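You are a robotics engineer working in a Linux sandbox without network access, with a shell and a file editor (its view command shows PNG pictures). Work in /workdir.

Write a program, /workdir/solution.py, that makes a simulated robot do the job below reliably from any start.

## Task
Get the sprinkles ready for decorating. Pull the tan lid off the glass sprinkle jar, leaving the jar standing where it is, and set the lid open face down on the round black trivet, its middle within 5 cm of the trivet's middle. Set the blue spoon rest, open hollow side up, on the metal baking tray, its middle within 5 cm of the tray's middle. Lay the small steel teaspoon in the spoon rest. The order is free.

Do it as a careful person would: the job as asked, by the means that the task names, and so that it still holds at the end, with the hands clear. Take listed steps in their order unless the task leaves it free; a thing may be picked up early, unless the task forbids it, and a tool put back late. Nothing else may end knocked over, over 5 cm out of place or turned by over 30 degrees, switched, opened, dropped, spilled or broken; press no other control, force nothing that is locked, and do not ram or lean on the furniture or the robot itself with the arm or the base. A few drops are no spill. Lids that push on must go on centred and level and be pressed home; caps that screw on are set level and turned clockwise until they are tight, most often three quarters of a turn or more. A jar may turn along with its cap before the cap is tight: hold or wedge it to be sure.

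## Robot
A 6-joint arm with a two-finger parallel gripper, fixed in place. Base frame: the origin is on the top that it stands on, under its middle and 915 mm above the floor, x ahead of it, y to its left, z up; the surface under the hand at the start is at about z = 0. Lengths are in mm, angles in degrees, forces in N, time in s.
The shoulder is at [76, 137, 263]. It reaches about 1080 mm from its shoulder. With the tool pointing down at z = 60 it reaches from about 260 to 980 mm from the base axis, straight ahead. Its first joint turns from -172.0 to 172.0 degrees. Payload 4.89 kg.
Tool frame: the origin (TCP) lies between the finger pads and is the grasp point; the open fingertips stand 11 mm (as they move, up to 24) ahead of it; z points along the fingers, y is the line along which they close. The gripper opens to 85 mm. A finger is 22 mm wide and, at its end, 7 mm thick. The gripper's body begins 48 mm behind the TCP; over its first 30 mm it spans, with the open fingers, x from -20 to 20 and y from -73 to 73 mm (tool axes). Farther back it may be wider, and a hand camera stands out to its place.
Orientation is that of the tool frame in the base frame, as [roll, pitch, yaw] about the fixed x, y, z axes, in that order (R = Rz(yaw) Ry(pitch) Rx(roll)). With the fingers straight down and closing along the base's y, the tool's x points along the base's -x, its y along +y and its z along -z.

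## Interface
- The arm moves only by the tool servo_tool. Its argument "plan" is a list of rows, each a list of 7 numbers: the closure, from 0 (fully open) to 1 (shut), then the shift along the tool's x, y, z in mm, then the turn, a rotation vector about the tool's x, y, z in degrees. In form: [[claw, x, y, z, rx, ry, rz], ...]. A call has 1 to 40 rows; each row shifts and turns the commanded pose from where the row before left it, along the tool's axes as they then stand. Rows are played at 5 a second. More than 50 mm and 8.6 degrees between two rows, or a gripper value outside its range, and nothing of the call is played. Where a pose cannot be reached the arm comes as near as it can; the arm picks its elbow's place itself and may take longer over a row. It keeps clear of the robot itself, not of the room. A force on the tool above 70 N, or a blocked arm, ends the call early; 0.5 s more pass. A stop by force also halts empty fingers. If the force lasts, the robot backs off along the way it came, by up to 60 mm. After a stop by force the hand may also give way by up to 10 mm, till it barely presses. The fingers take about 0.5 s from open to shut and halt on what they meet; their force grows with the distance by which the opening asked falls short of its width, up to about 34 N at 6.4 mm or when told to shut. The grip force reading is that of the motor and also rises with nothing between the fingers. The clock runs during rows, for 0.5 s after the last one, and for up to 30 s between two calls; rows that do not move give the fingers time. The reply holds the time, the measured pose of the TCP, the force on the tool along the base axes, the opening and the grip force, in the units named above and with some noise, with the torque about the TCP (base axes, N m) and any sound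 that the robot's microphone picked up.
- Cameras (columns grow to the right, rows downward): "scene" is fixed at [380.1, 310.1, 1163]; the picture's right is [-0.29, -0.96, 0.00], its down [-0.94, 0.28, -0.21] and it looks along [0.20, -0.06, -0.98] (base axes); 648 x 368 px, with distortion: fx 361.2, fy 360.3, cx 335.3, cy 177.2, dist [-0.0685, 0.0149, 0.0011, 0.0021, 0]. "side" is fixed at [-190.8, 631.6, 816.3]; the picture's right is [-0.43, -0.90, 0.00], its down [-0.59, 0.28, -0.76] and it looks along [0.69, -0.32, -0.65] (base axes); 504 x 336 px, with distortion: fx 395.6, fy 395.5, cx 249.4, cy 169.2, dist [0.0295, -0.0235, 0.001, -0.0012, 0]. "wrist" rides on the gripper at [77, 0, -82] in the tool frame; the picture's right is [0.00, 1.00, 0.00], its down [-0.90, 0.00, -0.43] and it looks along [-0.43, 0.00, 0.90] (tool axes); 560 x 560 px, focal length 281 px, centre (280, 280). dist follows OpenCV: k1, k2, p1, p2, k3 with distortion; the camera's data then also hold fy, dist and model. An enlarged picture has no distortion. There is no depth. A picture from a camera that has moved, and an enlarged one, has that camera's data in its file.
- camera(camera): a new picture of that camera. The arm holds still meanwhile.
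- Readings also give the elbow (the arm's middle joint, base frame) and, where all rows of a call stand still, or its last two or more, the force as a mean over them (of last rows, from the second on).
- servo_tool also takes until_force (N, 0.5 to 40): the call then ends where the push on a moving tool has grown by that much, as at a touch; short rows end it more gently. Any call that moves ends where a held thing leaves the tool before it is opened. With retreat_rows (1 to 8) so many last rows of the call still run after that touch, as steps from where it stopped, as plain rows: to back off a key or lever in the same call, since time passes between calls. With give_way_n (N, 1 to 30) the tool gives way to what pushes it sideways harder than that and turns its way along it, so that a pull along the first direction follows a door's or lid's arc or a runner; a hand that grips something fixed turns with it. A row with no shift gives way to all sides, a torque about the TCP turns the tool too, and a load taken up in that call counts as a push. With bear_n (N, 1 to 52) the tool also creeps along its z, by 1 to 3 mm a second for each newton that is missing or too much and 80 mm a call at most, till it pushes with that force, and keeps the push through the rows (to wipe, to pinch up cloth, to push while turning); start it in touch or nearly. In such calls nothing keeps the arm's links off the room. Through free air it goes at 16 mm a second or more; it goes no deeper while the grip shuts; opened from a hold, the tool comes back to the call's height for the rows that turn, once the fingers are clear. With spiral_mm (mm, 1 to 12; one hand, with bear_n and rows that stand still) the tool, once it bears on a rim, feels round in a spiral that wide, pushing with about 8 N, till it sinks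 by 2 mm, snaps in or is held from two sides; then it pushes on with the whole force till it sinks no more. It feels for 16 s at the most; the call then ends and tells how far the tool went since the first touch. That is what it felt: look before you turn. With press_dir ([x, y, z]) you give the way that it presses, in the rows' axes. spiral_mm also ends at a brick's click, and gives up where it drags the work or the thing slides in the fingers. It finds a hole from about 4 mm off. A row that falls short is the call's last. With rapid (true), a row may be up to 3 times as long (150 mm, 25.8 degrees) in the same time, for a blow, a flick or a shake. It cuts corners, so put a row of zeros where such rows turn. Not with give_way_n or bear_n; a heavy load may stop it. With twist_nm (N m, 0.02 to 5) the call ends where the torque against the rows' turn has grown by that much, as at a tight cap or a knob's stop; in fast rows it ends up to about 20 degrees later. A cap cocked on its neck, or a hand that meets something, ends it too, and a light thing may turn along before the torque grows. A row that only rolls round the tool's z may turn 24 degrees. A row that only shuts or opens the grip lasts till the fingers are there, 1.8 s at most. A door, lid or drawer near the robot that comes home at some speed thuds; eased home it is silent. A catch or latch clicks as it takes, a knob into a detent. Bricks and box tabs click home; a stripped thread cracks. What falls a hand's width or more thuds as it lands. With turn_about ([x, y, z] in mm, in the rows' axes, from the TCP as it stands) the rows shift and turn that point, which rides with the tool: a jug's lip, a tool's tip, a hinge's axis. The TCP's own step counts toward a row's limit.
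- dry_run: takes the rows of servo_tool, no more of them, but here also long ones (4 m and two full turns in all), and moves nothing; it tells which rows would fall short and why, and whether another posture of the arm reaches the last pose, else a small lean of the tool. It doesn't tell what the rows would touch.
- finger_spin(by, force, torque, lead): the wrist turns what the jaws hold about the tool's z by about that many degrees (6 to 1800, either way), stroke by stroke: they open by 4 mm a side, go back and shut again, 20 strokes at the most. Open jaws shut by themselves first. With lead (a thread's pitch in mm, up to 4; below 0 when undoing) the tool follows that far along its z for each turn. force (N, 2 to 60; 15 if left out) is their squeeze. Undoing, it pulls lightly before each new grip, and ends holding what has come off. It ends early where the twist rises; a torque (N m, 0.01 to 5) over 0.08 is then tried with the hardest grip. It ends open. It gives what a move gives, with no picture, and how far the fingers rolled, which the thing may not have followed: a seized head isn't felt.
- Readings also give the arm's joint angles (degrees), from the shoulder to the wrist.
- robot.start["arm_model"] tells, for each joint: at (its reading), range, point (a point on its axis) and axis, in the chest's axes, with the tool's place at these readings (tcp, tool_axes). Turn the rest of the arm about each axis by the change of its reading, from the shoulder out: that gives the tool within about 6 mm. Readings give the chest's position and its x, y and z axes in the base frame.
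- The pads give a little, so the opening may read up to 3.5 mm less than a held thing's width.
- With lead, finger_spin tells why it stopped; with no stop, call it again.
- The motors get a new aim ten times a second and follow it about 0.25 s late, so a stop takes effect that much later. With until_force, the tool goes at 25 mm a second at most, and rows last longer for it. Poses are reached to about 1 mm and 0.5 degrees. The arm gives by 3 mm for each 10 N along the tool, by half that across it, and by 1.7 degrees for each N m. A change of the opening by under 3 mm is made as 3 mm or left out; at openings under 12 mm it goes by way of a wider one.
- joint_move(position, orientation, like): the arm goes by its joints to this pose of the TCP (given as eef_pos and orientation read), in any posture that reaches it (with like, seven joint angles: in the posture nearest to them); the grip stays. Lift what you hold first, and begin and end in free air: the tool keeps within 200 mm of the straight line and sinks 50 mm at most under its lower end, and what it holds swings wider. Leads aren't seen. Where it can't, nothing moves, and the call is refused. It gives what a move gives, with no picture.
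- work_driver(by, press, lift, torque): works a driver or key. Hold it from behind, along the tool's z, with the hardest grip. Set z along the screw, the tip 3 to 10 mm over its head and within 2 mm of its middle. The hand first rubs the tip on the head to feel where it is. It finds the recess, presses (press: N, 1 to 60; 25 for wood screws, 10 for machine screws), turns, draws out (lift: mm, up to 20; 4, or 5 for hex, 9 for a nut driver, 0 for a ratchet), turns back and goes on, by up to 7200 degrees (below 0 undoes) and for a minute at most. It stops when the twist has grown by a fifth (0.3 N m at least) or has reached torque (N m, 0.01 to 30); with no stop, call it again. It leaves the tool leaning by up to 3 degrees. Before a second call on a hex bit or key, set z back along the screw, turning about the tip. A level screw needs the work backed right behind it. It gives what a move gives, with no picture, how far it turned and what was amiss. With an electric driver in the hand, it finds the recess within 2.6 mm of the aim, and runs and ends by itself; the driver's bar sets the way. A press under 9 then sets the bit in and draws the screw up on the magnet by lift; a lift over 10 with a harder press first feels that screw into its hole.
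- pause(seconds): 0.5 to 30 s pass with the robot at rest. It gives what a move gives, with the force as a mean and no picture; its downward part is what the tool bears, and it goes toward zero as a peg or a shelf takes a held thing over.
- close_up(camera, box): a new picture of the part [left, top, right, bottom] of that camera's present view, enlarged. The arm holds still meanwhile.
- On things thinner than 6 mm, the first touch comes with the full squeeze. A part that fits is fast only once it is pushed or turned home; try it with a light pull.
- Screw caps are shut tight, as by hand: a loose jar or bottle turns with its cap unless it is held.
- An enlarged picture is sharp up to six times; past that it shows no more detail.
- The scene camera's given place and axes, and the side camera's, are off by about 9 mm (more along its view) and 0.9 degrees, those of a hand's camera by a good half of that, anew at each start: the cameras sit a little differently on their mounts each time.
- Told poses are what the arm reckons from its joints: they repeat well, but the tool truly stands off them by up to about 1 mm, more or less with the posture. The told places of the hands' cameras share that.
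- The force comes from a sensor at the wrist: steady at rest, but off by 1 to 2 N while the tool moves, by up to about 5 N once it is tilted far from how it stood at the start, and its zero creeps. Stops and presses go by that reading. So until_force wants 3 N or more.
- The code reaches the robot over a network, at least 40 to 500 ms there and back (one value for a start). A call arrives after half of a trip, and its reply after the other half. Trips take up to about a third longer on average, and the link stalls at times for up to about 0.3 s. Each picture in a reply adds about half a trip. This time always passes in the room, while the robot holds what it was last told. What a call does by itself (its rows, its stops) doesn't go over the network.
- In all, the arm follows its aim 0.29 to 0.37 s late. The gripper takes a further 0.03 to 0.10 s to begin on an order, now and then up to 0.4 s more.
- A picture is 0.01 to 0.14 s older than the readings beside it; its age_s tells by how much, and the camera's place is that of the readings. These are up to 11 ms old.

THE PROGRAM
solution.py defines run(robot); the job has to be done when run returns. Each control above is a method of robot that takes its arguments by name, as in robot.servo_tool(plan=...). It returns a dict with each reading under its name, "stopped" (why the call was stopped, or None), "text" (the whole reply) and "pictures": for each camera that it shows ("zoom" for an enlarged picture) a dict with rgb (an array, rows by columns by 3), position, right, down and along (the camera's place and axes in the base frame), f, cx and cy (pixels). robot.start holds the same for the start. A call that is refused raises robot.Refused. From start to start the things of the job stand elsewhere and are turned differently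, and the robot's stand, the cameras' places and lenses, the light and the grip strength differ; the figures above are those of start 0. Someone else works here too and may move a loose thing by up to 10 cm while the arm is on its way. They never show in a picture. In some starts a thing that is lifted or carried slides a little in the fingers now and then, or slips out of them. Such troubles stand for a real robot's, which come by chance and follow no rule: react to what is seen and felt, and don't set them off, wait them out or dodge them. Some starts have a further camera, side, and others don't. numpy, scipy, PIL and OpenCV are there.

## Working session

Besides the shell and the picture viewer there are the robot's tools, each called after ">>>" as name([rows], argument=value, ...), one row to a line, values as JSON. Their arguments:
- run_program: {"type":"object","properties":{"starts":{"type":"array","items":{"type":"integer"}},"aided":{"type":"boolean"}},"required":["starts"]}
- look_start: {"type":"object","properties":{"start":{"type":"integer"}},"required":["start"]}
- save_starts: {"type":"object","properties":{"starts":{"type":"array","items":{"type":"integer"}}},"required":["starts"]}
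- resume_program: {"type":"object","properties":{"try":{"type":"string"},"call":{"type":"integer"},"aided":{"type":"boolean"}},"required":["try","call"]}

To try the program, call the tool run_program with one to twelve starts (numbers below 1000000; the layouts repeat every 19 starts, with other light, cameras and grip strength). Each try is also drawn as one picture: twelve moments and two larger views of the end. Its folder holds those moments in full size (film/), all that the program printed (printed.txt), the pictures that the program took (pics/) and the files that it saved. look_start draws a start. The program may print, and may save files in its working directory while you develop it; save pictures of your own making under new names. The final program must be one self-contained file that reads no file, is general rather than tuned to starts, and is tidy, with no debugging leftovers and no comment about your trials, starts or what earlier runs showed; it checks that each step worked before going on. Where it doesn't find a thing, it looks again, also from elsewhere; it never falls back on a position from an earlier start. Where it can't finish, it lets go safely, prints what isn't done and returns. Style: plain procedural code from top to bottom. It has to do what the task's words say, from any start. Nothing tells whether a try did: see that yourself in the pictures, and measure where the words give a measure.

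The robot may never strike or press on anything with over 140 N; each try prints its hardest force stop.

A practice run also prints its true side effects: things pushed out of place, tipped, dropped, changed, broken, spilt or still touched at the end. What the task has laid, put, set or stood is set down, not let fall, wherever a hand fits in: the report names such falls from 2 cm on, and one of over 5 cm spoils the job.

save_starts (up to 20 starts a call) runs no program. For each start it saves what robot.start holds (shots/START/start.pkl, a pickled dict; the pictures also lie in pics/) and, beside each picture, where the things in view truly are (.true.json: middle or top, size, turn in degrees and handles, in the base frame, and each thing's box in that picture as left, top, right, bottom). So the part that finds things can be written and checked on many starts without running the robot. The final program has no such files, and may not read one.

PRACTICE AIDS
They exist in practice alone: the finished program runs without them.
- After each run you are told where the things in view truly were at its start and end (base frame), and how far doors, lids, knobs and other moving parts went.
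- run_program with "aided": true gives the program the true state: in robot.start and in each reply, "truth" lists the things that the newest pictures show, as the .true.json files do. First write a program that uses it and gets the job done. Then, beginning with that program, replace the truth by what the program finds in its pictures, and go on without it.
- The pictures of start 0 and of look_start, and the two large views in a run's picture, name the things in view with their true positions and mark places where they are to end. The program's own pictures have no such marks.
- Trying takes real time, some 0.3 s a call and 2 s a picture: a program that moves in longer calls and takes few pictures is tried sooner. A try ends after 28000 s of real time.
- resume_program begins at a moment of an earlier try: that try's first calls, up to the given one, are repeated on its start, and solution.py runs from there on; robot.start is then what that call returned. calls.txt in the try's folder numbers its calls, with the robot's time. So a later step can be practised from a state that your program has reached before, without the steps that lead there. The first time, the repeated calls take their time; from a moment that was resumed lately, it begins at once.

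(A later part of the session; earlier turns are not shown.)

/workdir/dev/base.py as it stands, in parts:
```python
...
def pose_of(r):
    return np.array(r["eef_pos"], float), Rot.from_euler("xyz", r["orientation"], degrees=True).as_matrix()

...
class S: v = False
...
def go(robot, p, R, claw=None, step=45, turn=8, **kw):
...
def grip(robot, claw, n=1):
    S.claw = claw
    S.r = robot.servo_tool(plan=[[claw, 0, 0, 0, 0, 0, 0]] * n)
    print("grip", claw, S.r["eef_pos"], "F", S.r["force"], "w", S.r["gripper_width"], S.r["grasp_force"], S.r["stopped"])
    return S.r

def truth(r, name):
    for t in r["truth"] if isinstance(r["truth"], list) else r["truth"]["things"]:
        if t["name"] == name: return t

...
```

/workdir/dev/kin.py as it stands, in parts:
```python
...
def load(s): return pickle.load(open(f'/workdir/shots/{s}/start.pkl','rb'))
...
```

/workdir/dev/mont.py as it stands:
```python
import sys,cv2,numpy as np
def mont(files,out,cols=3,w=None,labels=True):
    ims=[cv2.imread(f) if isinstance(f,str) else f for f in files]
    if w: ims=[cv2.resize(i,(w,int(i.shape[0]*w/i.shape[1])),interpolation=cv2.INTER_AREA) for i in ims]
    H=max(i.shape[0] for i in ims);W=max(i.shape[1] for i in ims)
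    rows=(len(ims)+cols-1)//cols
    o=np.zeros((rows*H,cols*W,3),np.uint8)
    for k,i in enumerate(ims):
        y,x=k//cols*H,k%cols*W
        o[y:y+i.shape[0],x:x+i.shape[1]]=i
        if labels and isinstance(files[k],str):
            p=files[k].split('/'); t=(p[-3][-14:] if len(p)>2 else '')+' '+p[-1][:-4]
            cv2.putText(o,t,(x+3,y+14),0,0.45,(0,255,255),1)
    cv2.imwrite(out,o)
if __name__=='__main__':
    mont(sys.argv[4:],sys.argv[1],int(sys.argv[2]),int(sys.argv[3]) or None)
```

>>> run_program(starts=[0,13], aided=true)

```text
start 0: the program ran to its end; ended at 53 s after 37 calls; force stops 0; side effects: none; picture: runs/008_start0/film.png
truly, at the start (base frame, mm): sprinkle jar middle [739.0, 558.0, 47.0], turned 115.0 degrees; lid middle [739.0, 558.0, 97.0], turned 115.0 degrees; trivet top [216.0, 250.0, 18.0], turned -88.0 degrees; spoon rest middle [797.0, -76.0, 14.0], turned -63.0 degrees; baking sheet top [653.0, 315.0, 4.0], turned -176.0 degrees; teaspoon middle [630.0, 650.0, 7.0], turned -180.0 degrees; trivet middle [216.0, 250.0, 9.0], turned -88.0 degrees
truly, at the end (base frame, mm): sprinkle jar middle [739.0, 558.0, 47.0], turned 115.0 degrees; lid middle [739.0, 558.0, 97.0], turned 115.0 degrees; trivet top [216.0, 250.0, 18.0], turned -88.0 degrees; spoon rest middle [653.0, 315.0, 18.0], turned -63.0 degrees; baking sheet top [653.0, 315.0, 4.0], turned -176.0 degrees; teaspoon middle [568.0, 693.0, 7.0], turned 177.0 degrees; baking tray middle [653.0, 315.0, 9.0], turned -176.0 degrees; wafer bowl middle [510.0, 550.0, 34.0], turned -180.0 degrees
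0, 650.0, 7.0]]}, {'name': 'trivet', 'centre': [216.0, 250.0, 9.0], 'size': [180.0, 180.0, 18.0], 'yaw': -88.0, 'tilt': 0, 'foot_top_z': [0.0, 18.0]}], 'pictures': {}}
down [785.4, -53.7, 26.0] F [-0.2, 0.1, 0.1] w 77.2  ([797.0, -76.0, 14.0], -63.0, 0, [0.0, 28.0]) 
grip 1.0 [785.2, -53.7, 26.3] F [-0.3, -0.1, 0.2] w 48.8 33.4 None
grip [785.2, -53.7, 26.3] F [-0.3, -0.1, 0.2] w 48.8  ([796.0, -76.0, 14.0], -63.0, 0, [0.0, 28.0]) 
up [785.6, -53.7, 89.9] F [-0.2, -0.3, -3.3] w 48.8  ([797.0, -76.0, 77.0], -63.0, 1, [62.0, 93.0]) 
over [641.1, 337.5, 87.4] F [0.0, -0.8, -2.4] w 48.8  ([652.0, 315.0, 75.0], -63.0, 0, [60.0, 90.0]) 
touch [641.5, 337.4, 30.5] F [-0.3, -0.1, -1.8] w 48.8 stopped in row 9: the force on the tool changed by as much as was asked; the commanded pose now lies on the row's line, as far along as the tool got ([653.0, 315.0, 18.0], -63.0, 0, [4.0, 33.0]) 
grip 0.15 [641.5, 337.4, 30.5] F [-0.1, 0.1, -0.2] w 72.7 0.1 None
open [641.5, 337.4, 30.5] F [-0.1, 0.1, -0.2] w 72.7  ([653.0, 315.0, 18.0], -63.0, 0, [4.0, 32.0]) 
up [642.4, 337.8, 199.3] F [0.0, 0.0, -0.9] w 72.7  ([653.0, 315.0, 18.0], -63.0, 0, [4.0, 32.0]) 
touch [642.3, 650.2, 24.0] F [-0.3, 0.2, 0.7] w 29.5 stopped in row 9: the force on the tool changed by as much as was asked; the commanded pose now lies on the row's line, as far along as the tool got ([568.0, 693.0, 7.0], 177.0, 18, [-4.0, 19.0]) 
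rise [642.4, 650.3, 25.6] F [-0.5, 0.2, -0.6] w 29.5  ([568.0, 693.0, 7.0], 177.0, 18, [-4.0, 19.0]) 
grip 1.0 [642.4, 650.3, 25.6] F [-0.3, 0.0, -0.3] w 0.0 26.7 None
grip [642.4, 650.3, 25.6] F [-0.3, 0.0, -0.3] w 0.0  ([568.0, 693.0, 7.0], 177.0, 18, [-4.0, 19.0]) 
up [642.2, 650.5, 120.1] F [-0.5, 0.0, -0.8] w 0.0  ([568.0, 693.0, 7.0], 177.0, 18, [-4.0, 19.0]) 
over [654.4, 311.5, 120.9] F [-0.4, 0.4, -0.8] w 0.0  ([568.0, 693.0, 7.0], 177.0, 18, [-4.0, 19.0]) 
touch [654.9, 312.5, 41.6] F [-0.2, -0.1, 0.5] w 0.0 stopped in row 11: the force on the tool changed by as much as was asked; the commanded pose now lies on the row's line, as far along as the tool got ([568.0, 693.0, 7.0], 177.0, 18, [-4.0, 19.0]) 
grip 0.8 [654.9, 312.6, 41.5] F [0.0, -0.1, -0.2] w 16.7 0.0 None
open [654.9, 312.6, 41.5] F [0.0, -0.1, -0.2] w 16.7  ([568.0, 693.0, 7.0], 177.0, 18, [-4.0, 19.0]) 
up [654.3, 312.5, 150.0] F [-0.7, -0.4, -0.7] w 16.7  ([568.0, 693.0, 7.0], 177.0, 18, [-4.0, 19.0]) 
up [654.3, 312.5, 150.0] F [-0.7, -0.4, -0.7] w 16.7  ([653.0, 315.0, 18.0], -63.0, 0, [4.0, 32.0])

start 13: the program ran to its end; ended at 46 s after 37 calls; force stops 0; side effects: none; picture: runs/008_start13/film.png
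truly, at the start (base frame, mm): sprinkle jar middle [706.0, 544.0, 47.0], turned -112.0 degrees; lid middle [706.0, 544.0, 97.0], turned -112.0 degrees; trivet top [194.0, 241.0, 18.0], turned -130.0 degrees; spoon rest middle [452.0, 29.0, 14.0], turned -59.0 degrees; baking sheet top [580.0, 325.0, 4.0], turned -178.0 degrees; teaspoon middle [580.0, 700.0, 7.0], turned -180.0 degrees; baking tray middle [580.0, 325.0, 9.0], turned -178.0 degrees; wafer bowl middle [460.0, 600.0, 34.0], turned -180.0 degrees
truly, at the end (base frame, mm): sprinkle jar middle [706.0, 544.0, 47.0], turned -112.0 degrees; lid middle [706.0, 544.0, 97.0], turned -112.0 degrees; trivet top [194.0, 241.0, 18.0], turned -130.0 degrees; spoon rest middle [583.0, 327.0, 18.0], turned -58.0 degrees; baking sheet top [580.0, 325.0, 4.0], turned -178.0 degrees; teaspoon middle [593.0, 317.0, 22.0], turned -59.0 degrees; baking tray middle [580.0, 325.0, 9.0], turned -178.0 degrees; wafer bowl middle [460.0, 600.0, 34.0], turned -180.0 degrees; trivet middle [194.0, 241.0, 9.0], turned -130.0 degrees
 0, 'foot_top_z': [0.0, 18.0]}, {'name': 'wafer bowl', 'centre': [460.0, 600.0, 34.0], 'size': [150.0, 148.0, 68.0], 'yaw': -180.0, 'tilt': 0, 'foot_top_z': [0.0, 68.0]}], 'pictures': {}}
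down [438.7, 50.0, 25.5] F [0.1, 0.1, 0.8] w 76.6  ([452.0, 29.0, 14.0], -59.0, 0, [0.0, 28.0]) 
grip 1.0 [438.4, 50.1, 25.0] F [0.8, -0.4, 0.8] w 48.8 43.6 None
grip [438.4, 50.1, 25.0] F [0.8, -0.4, 0.8] w 48.8  ([451.0, 29.0, 14.0], -59.0, 0, [0.0, 28.0]) 
up [439.2, 51.0, 90.4] F [0.0, 0.2, -2.2] w 48.8  ([452.0, 29.0, 79.0], -58.0, 0, [65.0, 94.0]) 
over [567.9, 346.4, 89.9] F [0.1, -0.5, -1.6] w 48.8  ([580.0, 325.0, 79.0], -59.0, 0, [65.0, 93.0]) 
touch [567.2, 345.8, 29.2] F [0.4, 0.4, -1.4] w 48.8 stopped in row 10: the force on the tool changed by as much as was asked; the commanded pose now lies on the row's line, as far along as the tool got ([580.0, 325.0, 18.0], -58.0, 0, [4.0, 33.0]) 
grip 0.15 [567.1, 345.8, 29.2] F [0.0, 0.2, 0.6] w 72.9 0.1 None
open [567.1, 345.8, 29.2] F [0.0, 0.2, 0.6] w 72.9  ([580.0, 325.0, 18.0], -58.0, 0, [4.0, 32.0]) 
up [566.0, 347.2, 199.9] F [-0.2, 0.0, -0.5] w 72.9  ([580.0, 325.0, 18.0], -58.0, 0, [4.0, 32.0]) 
touch [592.0, 700.0, 23.7] F [0.0, 0.2, 1.3] w 30.4 stopped in row 9: the force on the tool changed by as much as was asked; the commanded pose now lies on the row's line, as far along as the tool got ([580.0, 700.0, 7.0], -180.0, 0, [0.0, 14.0]) 
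rise [592.0, 700.2, 25.8] F [-0.1, 0.2, 0.0] w 30.4  ([580.0, 700.0, 7.0], -180.0, 0, [0.0, 14.0]) 
grip 1.0 [592.1, 700.1, 25.6] F [-0.4, 0.0, -0.2] w 7.3 43.2 None
grip [592.1, 700.1, 25.6] F [-0.4, 0.0, -0.2] w 7.3  ([580.0, 700.0, 7.0], -180.0, 0, [0.0, 14.0]) 
up [592.1, 700.1, 119.3] F [0.2, -0.1, -0.5] w 7.3  ([580.0, 700.0, 101.0], 180.0, 1, [93.0, 109.0]) 
over [583.1, 322.3, 120.2] F [-0.3, 0.0, -0.5] w 7.3  ([589.0, 312.0, 101.0], -59.0, 1, [94.0, 109.0]) 
touch [581.5, 322.9, 41.7] F [0.0, -0.4, 0.3] w 7.3 stopped in row 11: the force on the tool changed by as much as was asked; the commanded pose now lies on the row's line, as far along as the tool got ([588.0, 313.0, 23.0], -59.0, 1, [16.0, 31.0]) 
grip 0.8 [581.0, 322.5, 41.9] F [0.3, -0.5, 0.3] w 16.8 0.1 None
open [581.0, 322.5, 41.9] F [0.3, -0.5, 0.3] w 16.8  ([587.0, 313.0, 23.0], -59.0, 16, [12.0, 33.0]) 
up [581.7, 323.1, 149.7] F [0.6, -0.2, 0.1] w 16.8  ([593.0, 317.0, 22.0], -59.0, 21, [10.0, 34.0]) 
up [581.7, 323.1, 149.7] F [0.6, -0.2, 0.1] w 16.8  ([583.0, 327.0, 18.0], -58.0, 16, [-9.0, 45.0])
```

```bash
cd /workdir; head -c 700 runs/008_start13/printed.txt; echo; ls runs/008_start13/pics/*.png | xargs -n1 basename | tr '\n' ' '; python3 dev/mont.py pics/a.png 4 400 $(ls runs/008_start13/pics/*.png | grep -v 000_)
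```

```text
{'stopped': None, 'text': 'would fall short: row 1, 2 (row 1: joint 3 at its end (1 is at the shoulder); short by 267.0 mm and 0.0 degrees; another posture of the arm reaches the last pose)', 'would fall short': 'row 1, 2 (row 1: joint 3 at its end (1 is at the shoulder); short by 267.0 mm and 0.0 degrees; another posture of the arm reaches the last pose)', 'truth': [{'name': 'sprinkle jar', 'centre': [706.0, 544.0, 47.0], 'size': [70.0, 70.0, 94.0], 'yaw': -112.0, 'tilt': 0, 'foot_top_z': [0.0, 94.0]}, {'name': 'lid', 'centre': [706.0, 544.0, 97.0], 'size': [70.0, 70.0, 25.0], 'yaw': -112.0, 'tilt': 0, 'foot_top_z': [84.0, 110.0]}, {'name': 'trivet', 'top': [194.0, 241.0, 18.0], 'size': [12
000_scene.png 000_side.png 000_wrist.png 006_wrist.png 008_zoom.png 010_wrist.png 011_zoom.png 019_wrist.png 021_wrist.png 026_wrist.png 030_wrist.png 031_zoom.png 036_wrist.png 038_zoom.png 039_wrist.png 043_wrist.png 044_zoom.png 
```

View /workdir/pics/a.png

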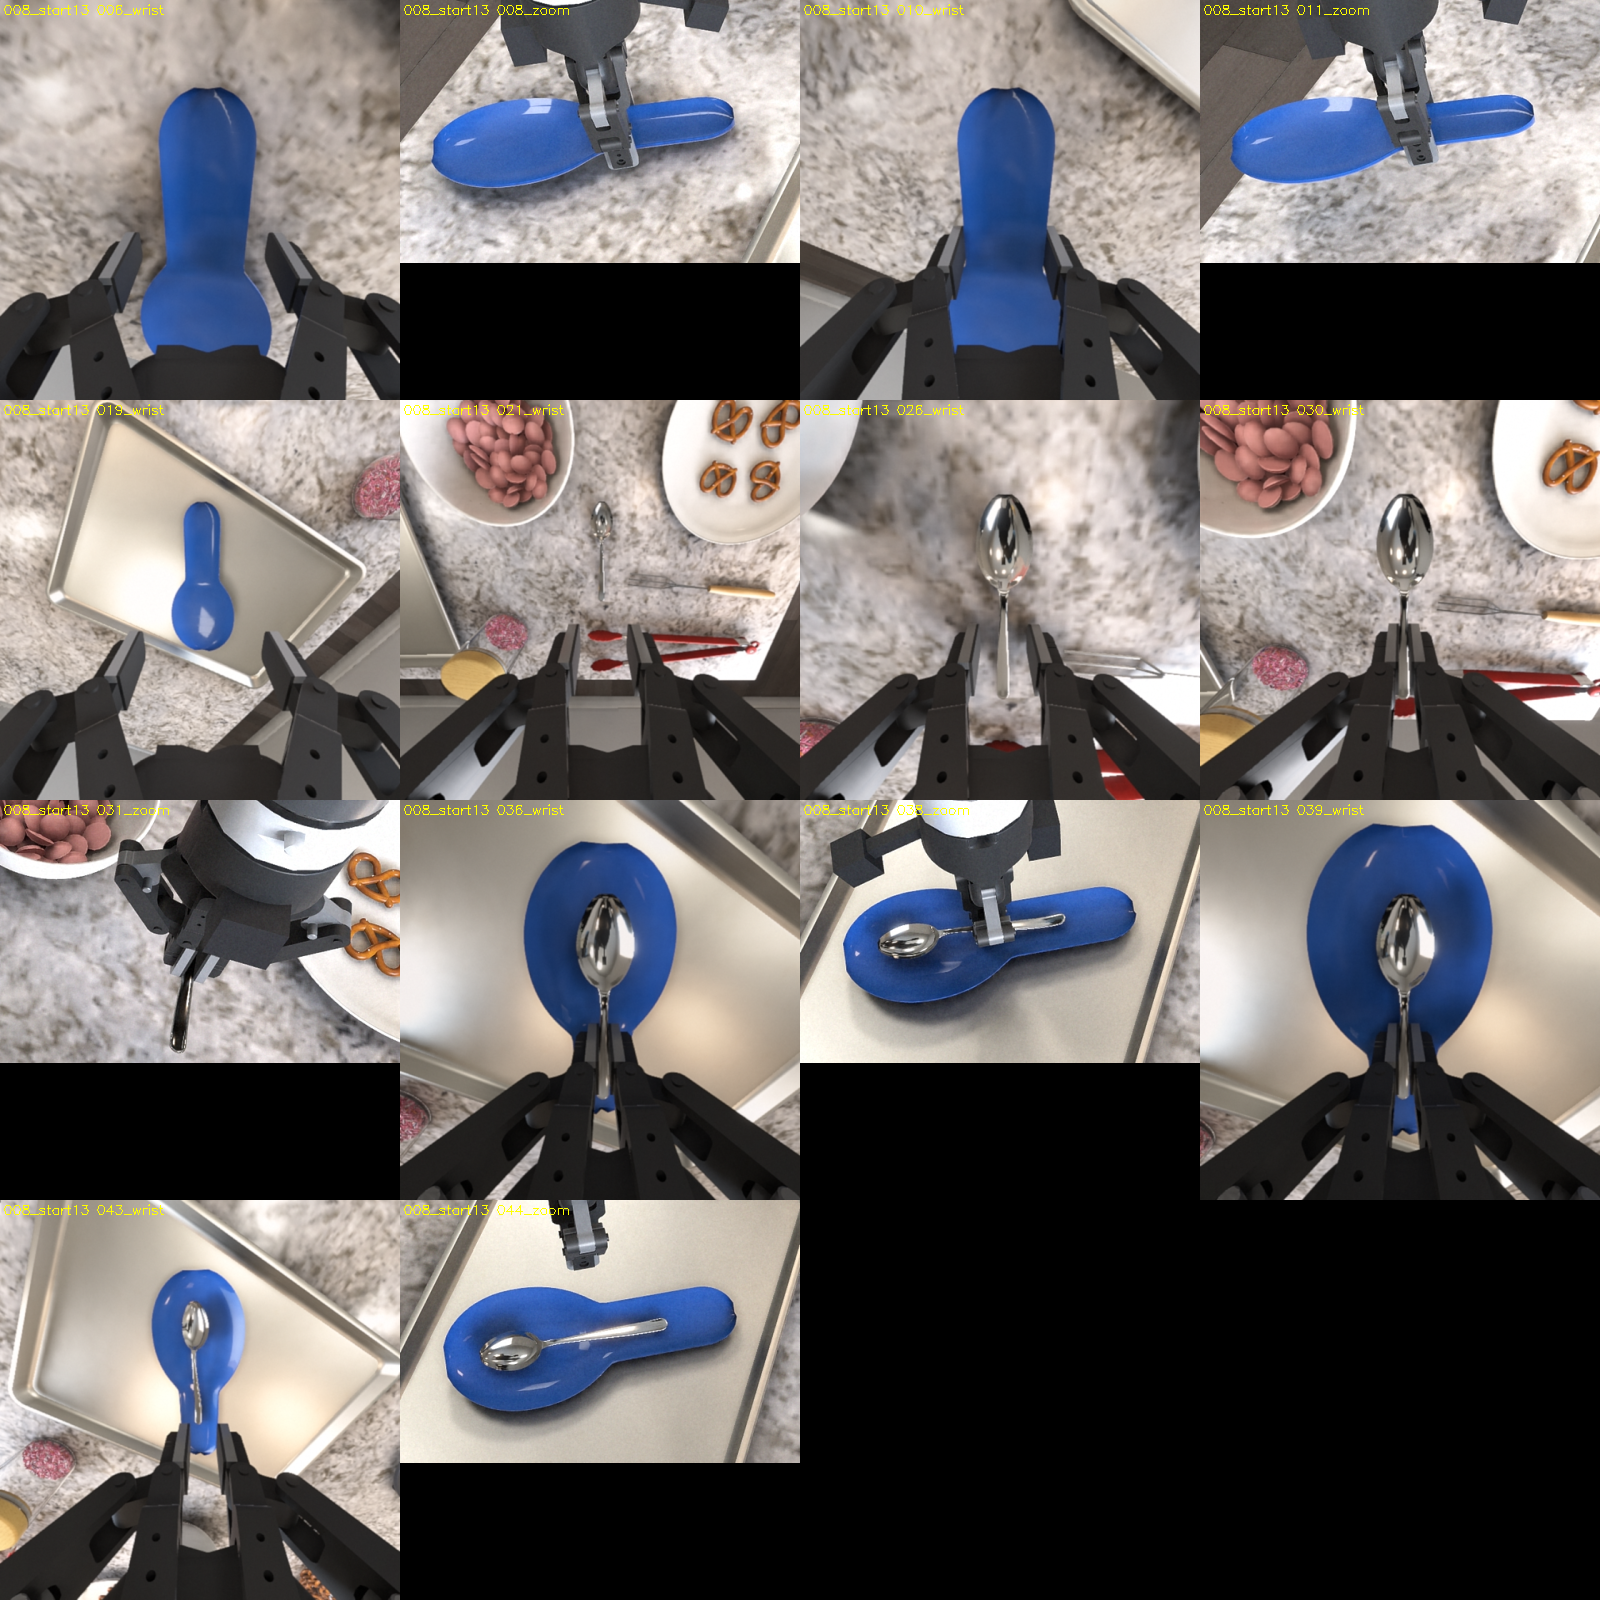

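```bash
cd /workdir; tail -11 runs/008_start13/calls.txt | tr '\n' ';'; cat >> dev/base.py <<'EOF'
def u(a): return np.array([np.cos(np.radians(a)), np.sin(np.radians(a)), 0])
Z = np.array([0, 0, 1.])
def st(tag):
    t, r = truth(S.r, "teaspoon"), truth(S.r, "spoon rest")
    d = np.array(t["centre"]) - r["centre"]
    print(tag, "z", S.r["eef_pos"][2], "Fz", S.r["force"][2], "w", S.r["gripper_width"], "spoon", round(d @ u(r["yaw"])), round(d @ u(r["yaw"] + 90)), t["centre"][2], t["tilt"], t["foot_top_z"], "rest", r["centre"], r["tilt"], S.r.get("heard", ""))
EOF
cat dev/base.py > solution.py; cat >> solution.py <<'EOF'

def run(robot):
    S.r = robot.start; S.claw = 1
    robot.camera(camera="wrist")
    p, R = pose_of(S.r)
    go(robot, p * [1, 1, 0] + 25 * Z, R, step=3, until_force=3); st("touch")
    S.r = robot.pause(seconds=1); st("wait")
    grip(robot, 0.8, 2); st("open")
    for i in range(3): S.r = robot.pause(seconds=0.5); st("wait")
    go(robot, pose_of(S.r)[0] + 30 * Z, R, step=5); st("up")
    for i in range(10): S.r = robot.pause(seconds=0.5); st("wait")
    S.r = robot.pause(seconds=10); st("wait")
EOF
```

```text
27 35.1 s servo_tool;28 37.5 s servo_tool;29 39.0 s servo_tool;30 39.1 s camera;31 41.8 s servo_tool;32 41.9 s close_up;33 42.0 s camera;34 43.4 s servo_tool;35 45.3 s servo_tool;36 45.4 s camera;37 45.5 s close_up;
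```

>>> resume_program(try="008_start13", call=30, aided=true)

```text
start 13: the program ran to its end; ended at 71 s after 19 calls; force stops 0; side effects: none; picture: runs/009_start13/film.png
truly, at the start (base frame, mm): sprinkle jar middle [706.0, 544.0, 47.0], turned -112.0 degrees; lid middle [706.0, 544.0, 97.0], turned -112.0 degrees; trivet top [194.0, 241.0, 18.0], turned -130.0 degrees; spoon rest middle [452.0, 29.0, 14.0], turned -59.0 degrees; baking sheet top [580.0, 325.0, 4.0], turned -178.0 degrees; teaspoon middle [580.0, 700.0, 7.0], turned -180.0 degrees; baking tray middle [580.0, 325.0, 9.0], turned -178.0 degrees; wafer bowl middle [460.0, 600.0, 34.0], turned -180.0 degrees
truly, at the end (base frame, mm): sprinkle jar middle [706.0, 544.0, 47.0], turned -112.0 degrees; lid middle [706.0, 544.0, 97.0], turned -112.0 degrees; trivet top [194.0, 241.0, 18.0], turned -130.0 degrees; spoon rest middle [580.0, 325.0, 18.0], turned -58.0 degrees; baking sheet top [580.0, 325.0, 4.0], turned -178.0 degrees; teaspoon middle [583.0, 310.0, 22.0], turned -59.0 degrees; baking tray middle [580.0, 325.0, 9.0], turned -178.0 degrees; wafer bowl middle [460.0, 600.0, 34.0], turned -180.0 degrees; trivet middle [194.0, 241.0, 9.0], turned -130.0 degrees
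touch z 41.3 Fz 0.6 w 7.3 spoon 14 -2 23.0 1 [15.0, 30.0] rest [582.0, 326.0, 18.0] 8 
wait z 41.4 Fz 0.2 w 7.3 spoon 15 -1 23.0 1 [16.0, 30.0] rest [581.0, 326.0, 18.0] 7 
grip 0.8 [580.9, 321.9, 41.5] F [0.2, 0.4, 0.4] w 16.8 0.0 None
open z 41.5 Fz 0.4 w 16.8 spoon 15 -1 22.0 1 [15.0, 30.0] rest [581.0, 326.0, 18.0] 7 
wait z 41.5 Fz 0.6 w 16.8 spoon 15 -1 22.0 1 [15.0, 30.0] rest [581.0, 326.0, 18.0] 8 
wait z 41.5 Fz 0.6 w 16.8 spoon 15 -1 22.0 1 [15.0, 30.0] rest [581.0, 326.0, 18.0] 8 
wait z 41.5 Fz 0.7 w 16.8 spoon 15 -1 22.0 1 [15.0, 30.0] rest [581.0, 326.0, 18.0] 8 
up z 71.3 Fz -0.4 w 16.8 spoon 14 -5 22.0 26 [9.0, 35.0] rest [580.0, 325.0, 18.0] 0 
wait z 71.2 Fz -0.8 w 16.8 spoon 14 -5 22.0 26 [9.0, 35.0] rest [580.0, 325.0, 18.0] 0 
wait z 71.2 Fz -0.5 w 16.8 spoon 14 -5 22.0 26 [9.0, 35.0] rest [580.0, 325.0, 18.0] 0 
wait z 71.2 Fz -0.7 w 16.8 spoon 14 -5 22.0 26 [9.0, 35.0] rest [580.0, 325.0, 18.0] 0 
wait z 71.3 Fz -0.5 w 16.8 spoon 14 -5 22.0 26 [9.0, 35.0] rest [580.0, 325.0, 18.0] 0 
wait z 71.2 Fz -0.8 w 16.8 spoon 14 -5 22.0 26 [9.0, 35.0] rest [580.0, 325.0, 18.0] 0 
wait z 71.2 Fz -0.4 w 16.8 spoon 14 -5 22.0 26 [9.0, 35.0] rest [580.0, 325.0, 18.0] 0 
wait z 71.3 Fz -0.4 w 16.8 spoon 14 -5 22.0 26 [9.0, 35.0] rest [580.0, 325.0, 18.0] 0 
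wait z 71.2 Fz -0.7 w 16.8 spoon 14 -5 22.0 26 [9.0, 35.0] rest [580.0, 325.0, 18.0] 0 
wait z 71.2 Fz -0.6 w 16.8 spoon 14 -5 22.0 26 [9.0, 35.0] rest [580.0, 325.0, 18.0] 0 
wait z 71.3 Fz -0.4 w 16.8 spoon 14 -5 22.0 26 [9.0, 35.0] rest [580.0, 325.0, 18.0] 0 
wait z 71.2 Fz -0.6 w 16.8 spoon 14 -5 22.0 26 [9.0, 35.0] rest [580.0, 325.0, 18.0] 0
```

```bash
cd /workdir; cat > dev/motion.py <<'EOF'
import numpy as np, cv2, pickle
from types import SimpleNamespace
from scipy.spatial.transform import Rotation
UP = np.array([0.0, 0.0, 1.0])
arm = SimpleNamespace(robot=None, now=None, claw=0.0)

def heading(deg): return np.array([np.cos(np.radians(deg)), np.sin(np.radians(deg)), 0.0])
def turn(axis, deg): return cv2.Rodrigues(np.asarray(axis, float) * np.radians(deg))[0]
def facing(yaw, lean=0.0): return turn(UP, yaw) @ turn([0, 1, 0], 180 - lean)
def turn_between(a, b): return Rotation.from_matrix(a.T @ b).as_rotvec(degrees=True)
def tool_pose():
    return np.array(arm.now["eef_pos"], float), Rotation.from_euler("xyz", arm.now["orientation"], degrees=True).as_matrix()

def forward(joints):
    model = arm.robot.start["arm_model"]
    rot, shift = np.array(arm.robot.start["chest axes"]).T, np.array(arm.robot.start["chest position"])
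    axes, points = [], []
    for axis, point, angle in zip(model["axis"], np.array(model["point"]), joints - np.array(model["at"])):
        axes.append(rot @ axis); points.append(rot @ point + shift)
        step = turn(axis, angle)
        shift, rot = shift + rot @ (point - step @ point), rot @ step
    return rot @ model["tcp"] + shift, rot @ np.array(model["tool_axes"]).T, np.array(axes), np.array(points)

def inverse(pos, rot):
    az = np.degrees(np.arctan2(pos[1], pos[0] - 60)) - 15
    yaw = np.degrees(np.arctan2(-rot[1, 0], -rot[0, 0]))
    joints = np.array([az, 15, 0, 100, 115, 90, (az - yaw + 180) % 360 - 180], float)
    for _ in range(25):
        at, axes_now, axes, points = forward(joints)
        miss = np.r_[pos - at, 300 * cv2.Rodrigues(rot @ axes_now.T)[0].ravel()]
        if np.linalg.norm(miss) < 1:
            joints[6] = (joints[6] + 180) % 360 - 180
            return joints
        jac = np.hstack([np.cross(axes, at - points), 300 * axes]).T
        step = np.degrees(np.linalg.solve(jac.T @ jac + 25 * np.eye(7), jac.T @ miss))
        joints += step * min(1, 25 / np.abs(step).max())
    return None

def strain(pos, rot):
    q = inverse(pos, rot)
    if q is None: return np.inf
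    lo, hi = np.array(arm.robot.start["arm_model"]["range"]).T
    room = np.minimum(q - lo, hi - q); room[2] = 99; room[3] = min(hi[3] - q[3], (q[3] - 15) / 2)
    if room.min() < 3: return np.inf
    return float(np.sum(np.maximum(0, 15 - room) ** 2)) / 30 + abs(q[6] - arm.now["joint angles"][6]) / 90

def follow(poses, step=45.0, **options):
    pos, rot = tool_pose()
    rows = []
    for to_pos, to_rot in poses:
        spin = turn_between(rot, to_rot)
        n = int(max(1, np.ceil(np.linalg.norm(to_pos - pos) / step), np.ceil(np.linalg.norm(spin) / 8)))
        for i in range(n):
            rows.append([arm.claw, *(rot @ turn(spin, i / n)).T @ (to_pos - pos) / n, *spin / n])
        pos, rot = to_pos, to_rot
    for i in range(0, len(rows), 40):
        arm.now = arm.robot.servo_tool(plan=np.array(rows[i:i + 40]).tolist(), **options)
        if arm.now["stopped"]: print(arm.now["stopped"]); return False
    return True

def swing(pos, rot):
    a, b = np.array(arm.now["joint angles"]), inverse(pos, rot)
    fine = [forward(a + (b - a) * t)[:2] for t in np.linspace(0, 1, 121)]
    poses, last = [], fine[0]
    for i, (p, r) in enumerate(fine[1:-1]):
        if np.linalg.norm(p - last[0]) > 38 or np.linalg.norm(turn_between(last[1], r)) > 6.3:
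            poses.append((p, r)); last = (p, r)
    ok = follow(poses + [(pos, rot)], step=49)
    e = np.linalg.norm(tool_pose()[0] - pos)
    if e > 6: print("miss", e, pos, arm.now["joint angles"], b)
    return ok

def view_pose(target, distance, yaw, lean):
    rot = facing(yaw, lean)
    sight = rot @ heading(0) * -np.sin(np.radians(12)) + rot[:, 2] * np.cos(np.radians(12))
    return target - distance * sight - rot @ [77, 0, -82], rot

def best_view(target, distance, yaws=None, leans=(0, -12, 12, 25), low=150):
    az = np.degrees(np.arctan2(target[1], target[0]))
    c = [(y, l) for l in leans for y in (yaws if yaws is not None else az + np.arange(-150, 151, 30))]
    ps = [view_pose(target, distance, *v) for v in c]
    cost = [strain(*p) + abs(v[1] + 6) / 15 + (np.inf if p[0][2] < low else 0) for p, v in zip(ps, c)]
    return ps[int(np.argmin(cost))] if np.isfinite(min(cost)) else None
EOF
cat dev/motion.py > solution.py; cat >> solution.py <<'EOF'

LOG = []
def snap(tag, cam="wrist", box=None):
    r = arm.robot.camera(camera=cam) if box is None else arm.robot.close_up(camera=cam, box=box)
    p = dict(r["pictures"][cam if box is None else "zoom"])
    p["rgb"] = cv2.imencode(".png", p["rgb"])[1]
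    LOG.append(dict(tag=tag, cam=cam, pic=p, truth=r["truth"], pose=tool_pose(), width=arm.now["gripper_width"]))
    for t in r["truth"]:
        if "centre" in t or t["name"] == "baking sheet": T[t["name"]] = t
T = {}
def at(n): return np.array(T[n].get("centre", T[n].get("top")))
def look(tag, target, d, **kw):
    v = best_view(target, d, **kw)
    if v is None: print("no view", tag); return
    swing(*v); snap(tag)
def run(robot):
    arm.robot, arm.now = robot, robot.start
    for t in robot.start["truth"]: T[t["name"]] = t
    c = at("lid"); az = np.degrees(np.arctan2(c[1], c[0]))
    P = 540 * heading(az)
    look("cal0", P, 400, yaws=[az - 65], leans=[0])
    look("cal1", P, 400, yaws=[az + 65], leans=[0])
    look("cal2", P, 300, yaws=[az], leans=[-20])
    look("lid0", at("lid"), 260, low=180)
    look("lid1", at("lid"), 180, leans=[-20], low=160)
    look("spoon0", at("teaspoon"), 300)
    look("spoon1", at("teaspoon"), 230, low=135)
    look("tray", at("baking sheet"), 420)
    look("rest0", at("spoon rest"), 300)
    look("rest1", at("spoon rest"), 250, yaws=[T["spoon rest"]["yaw"] + 90, T["spoon rest"]["yaw"] - 90], leans=[20, 30], low=90)
    look("rest2", at("spoon rest"), 250, yaws=[T["spoon rest"]["yaw"], T["spoon rest"]["yaw"] + 180], leans=[0, 20], low=90)
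    look("trivet", at("trivet"), 300, leans=[-20, -10, 0])
    snap("scene", "scene")
    for i in range(3):
        for j in range(3):
            x, y = [0, 196, 392][i], [0, 111, 222][j]
            snap(f"tile{i}{j}", "scene", [x, y, x + 256, y + 146])
    pickle.dump(LOG, open("log.pkl", "wb"))
EOF
```

```text
(no output)
```

>>> run_program(starts=[20,24,36], aided=true)

```text
start 20: the program ran to its end; ended at 40 s after 34 calls; force stops 0; side effects: none; picture: runs/010_start20/film.png
truly, at the start (base frame, mm): sprinkle jar middle [720.0, 57.0, 47.0], turned -87.0 degrees; lid middle [720.0, 57.0, 97.0], turned -87.0 degrees; trivet top [129.0, 234.0, 18.0], turned 102.0 degrees; spoon rest middle [330.0, -287.0, 14.0], turned 101.0 degrees; baking sheet top [440.0, -11.0, 4.0], turned 135.0 degrees; teaspoon middle [759.0, 128.0, 7.0], turned -45.0 degrees; wafer bowl middle [608.0, 240.0, 34.0], turned 135.0 degrees; baking tray middle [440.0, -11.0, 9.0], turned 135.0 degrees
truly, at the end (base frame, mm): sprinkle jar middle [720.0, 57.0, 47.0], turned -87.0 degrees; lid middle [720.0, 57.0, 97.0], turned -87.0 degrees; trivet top [129.0, 234.0, 18.0], turned 102.0 degrees; spoon rest middle [330.0, -287.0, 14.0], turned 101.0 degrees; baking sheet top [440.0, -11.0, 4.0], turned 135.0 degrees; teaspoon middle [759.0, 128.0, 7.0], turned -45.0 degrees; trivet middle [129.0, 234.0, 9.0], turned 102.0 degrees; plain pretzel middle [288.0, 461.0, 37.0], turned -112.0 degrees; plain pretzel middle [347.0, 422.0, 39.0], turned 150.0 degrees; pretzel bag middle [334.0, 456.0, 49.0]; plain pretzel middle [326.0, 446.0, 32.0], turned -147.0 degrees; plain pretzel middle [357.0, 422.0, 35.0], turned 23.0 degrees; plain pretzel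 middle [290.0, 462.0, 25.0], turned 55.0 degrees; plain pretzel middle [363.0, 416.0, 31.0], turned 137.0 degrees; plain pretzel middle [328.0, 441.0, 20.0], turned 68.0 degrees; plain pretzel middle [298.0, 473.0, 32.0], turned 88.0 degrees
miss 12.342899357285868 [172.75825632 260.43088777 223.69210268] [35.6, -21.4, 0.0, 139.1, 108.2, 89.4, 7.0] [ 37.36908171 -21.84589291   0.         138.89524211 107.10623094
  88.91913158   6.13244996]

start 24: the program ran to its end; ended at 56 s after 34 calls; force stops 0; side effects: none; picture: runs/010_start24/film.png
truly, at the start (base frame, mm): sprinkle jar middle [921.0, -165.0, 47.0], turned 18.0 degrees; lid middle [921.0, -165.0, 97.0], turned 18.0 degrees; trivet top [249.0, -16.0, 18.0], turned -44.0 degrees; spoon rest middle [287.0, -334.0, 14.0], turned -176.0 degrees; baking sheet top [677.0, -346.0, 4.0], turned 136.0 degrees; teaspoon middle [905.0, 14.0, 7.0], turned 135.0 degrees; pretzel bag middle [475.0, 244.0, 49.0]; plain pretzel middle [531.0, 244.0, 40.0], turned -111.0 degrees; plain pretzel middle [528.0, 246.0, 34.0], turned -160.0 degrees; plain pretzel middle [496.0, 266.0, 31.0], turned -117.0 degrees; plain pretzel middle [489.0, 272.0, 27.0], turned 164.0 degrees; plain pretzel middle [447.0, 296.0, 30.0], turned 70.0 degrees; plain pretzel middle [480.0, 274.0, 23.0], turned 96.0 degrees; plain pretzel middle [527.0, 235.0, 28.0], turned 65.0 degrees; plain pretzel middle [527.0, 249.0, 23.0], turned 168.0 degrees; plain pretzel middle [489.0, 210.0, 39.0], turned 150.0 degrees
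truly, at the end (base frame, mm): sprinkle jar middle [921.0, -165.0, 47.0], turned 18.0 degrees; lid middle [921.0, -165.0, 97.0], turned 18.0 degrees; trivet top [249.0, -16.0, 18.0], turned -44.0 degrees; spoon rest middle [287.0, -334.0, 14.0], turned -176.0 degrees; baking sheet top [677.0, -346.0, 4.0], turned 136.0 degrees; teaspoon middle [905.0, 14.0, 7.0], turned 135.0 degrees; trivet middle [249.0, -16.0, 9.0], turned -44.0 degrees; plain pretzel middle [489.0, 210.0, 39.0], turned 150.0 degrees; plain pretzel middle [430.0, 249.0, 37.0], turned -112.0 degrees; plain pretzel middle [498.0, 210.0, 35.0], turned 23.0 degrees; plain pretzel middle [431.0, 250.0, 25.0], turned 55.0 degrees; plain pretzel middle [467.0, 233.0, 32.0], turned -147.0 degrees; plain pretzel middle [505.0, 204.0, 31.0], turned 137.0 degrees; pretzel bag middle [475.0, 244.0, 49.0]; white cup middle [89.0, 269.0, 50.0], turned 135.0 degrees; plain pretzel middle [469.0, 229.0, 20.0], turned 68.0 degrees
miss 63.04431844140776 [235.89019531 -22.48593181 220.44428022] [-61.2, -49.3, 0.0, 148.6, 99.3, 90.4, 97.3] [-56.42546151 -62.20141346   0.         152.05294859  89.84072389
  90.00516341  97.25301488]

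start 36: the program ran to its end; ended at 51 s after 34 calls; force stops 0; side effects: none; picture: runs/010_start36/film.png
truly, at the start (base frame, mm): sprinkle jar middle [974.0, -202.0, 47.0], turned 27.0 degrees; lid middle [974.0, -202.0, 97.0], turned 27.0 degrees; trivet top [273.0, -59.0, 18.0], turned -115.0 degrees; spoon rest middle [298.0, -409.0, 14.0], turned 90.0 degrees; baking sheet top [596.0, -250.0, 4.0], turned -30.0 degrees; teaspoon middle [905.0, 14.0, 7.0], turned 135.0 degrees; plain pretzel middle [489.0, 210.0, 39.0], turned 150.0 degrees; plain pretzel middle [505.0, 204.0, 31.0], turned 137.0 degrees; plain pretzel middle [498.0, 210.0, 35.0], turned 23.0 degrees; wafer bowl middle [750.0, 28.0, 34.0], turned 135.0 degrees; plain pretzel middle [506.0, 204.0, 18.0], turned -8.0 degrees; trivet middle [273.0, -59.0, 9.0], turned -115.0 degrees; plain pretzel middle [513.0, 213.0, 23.0], turned -107.0 degrees; pretzel bag middle [475.0, 244.0, 49.0]; plain pretzel middle [504.0, 201.0, 9.0], turned 155.0 degrees; baking tray middle [596.0, -250.0, 9.0], turned -30.0 degrees
truly, at the end (base frame, mm): sprinkle jar middle [974.0, -202.0, 47.0], turned 27.0 degrees; lid middle [974.0, -202.0, 97.0], turned 27.0 degrees; trivet top [273.0, -59.0, 18.0], turned -115.0 degrees; spoon rest middle [298.0, -409.0, 14.0], turned 90.0 degrees; baking sheet top [596.0, -250.0, 4.0], turned -30.0 degrees; teaspoon middle [905.0, 14.0, 7.0], turned 135.0 degrees; trivet middle [273.0, -59.0, 9.0], turned -115.0 degrees; baking tray middle [596.0, -250.0, 9.0], turned -30.0 degrees; plain pretzel middle [489.0, 210.0, 39.0], turned 150.0 degrees; plain pretzel middle [498.0, 210.0, 35.0], turned 23.0 degrees; plain pretzel middle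 [430.0, 249.0, 37.0], turned -112.0 degrees; plain pretzel middle [467.0, 233.0, 32.0], turned -147.0 degrees; plain pretzel middle [506.0, 204.0, 18.0], turned -8.0 degrees; plain pretzel middle [469.0, 229.0, 20.0], turned 68.0 degrees; pretzel bag middle [475.0, 244.0, 49.0]; plain pretzel middle [440.0, 261.0, 32.0], turned 88.0 degrees
```

```bash
cd /workdir; cat > dev/logs.py <<'EOF'
import pickle,cv2,glob,numpy as np
def loadlog(d):
    L=pickle.load(open(glob.glob(d+'/**/log.pkl',recursive=True)[0],'rb'))
    for e in L: e['pic']['rgb']=cv2.imdecode(e['pic']['rgb'],1)
    return L
def tr(e,n):
    for t in e['truth']:
        if t['name']==n and ('centre' in t or n=='baking sheet'): return t
EOF
python3 - <<'EOF'
import sys; sys.path.insert(0,'dev')
from logs import *; from mont import mont
ims=[]
for s in (20,36):
    L=loadlog(f'runs/010_start{s}')
    ims+=[e['pic']['rgb'][...,::-1] for e in L[:12]]
mont(ims,'pics/a.png',6,280)
EOF
```

```text
(no output)
```

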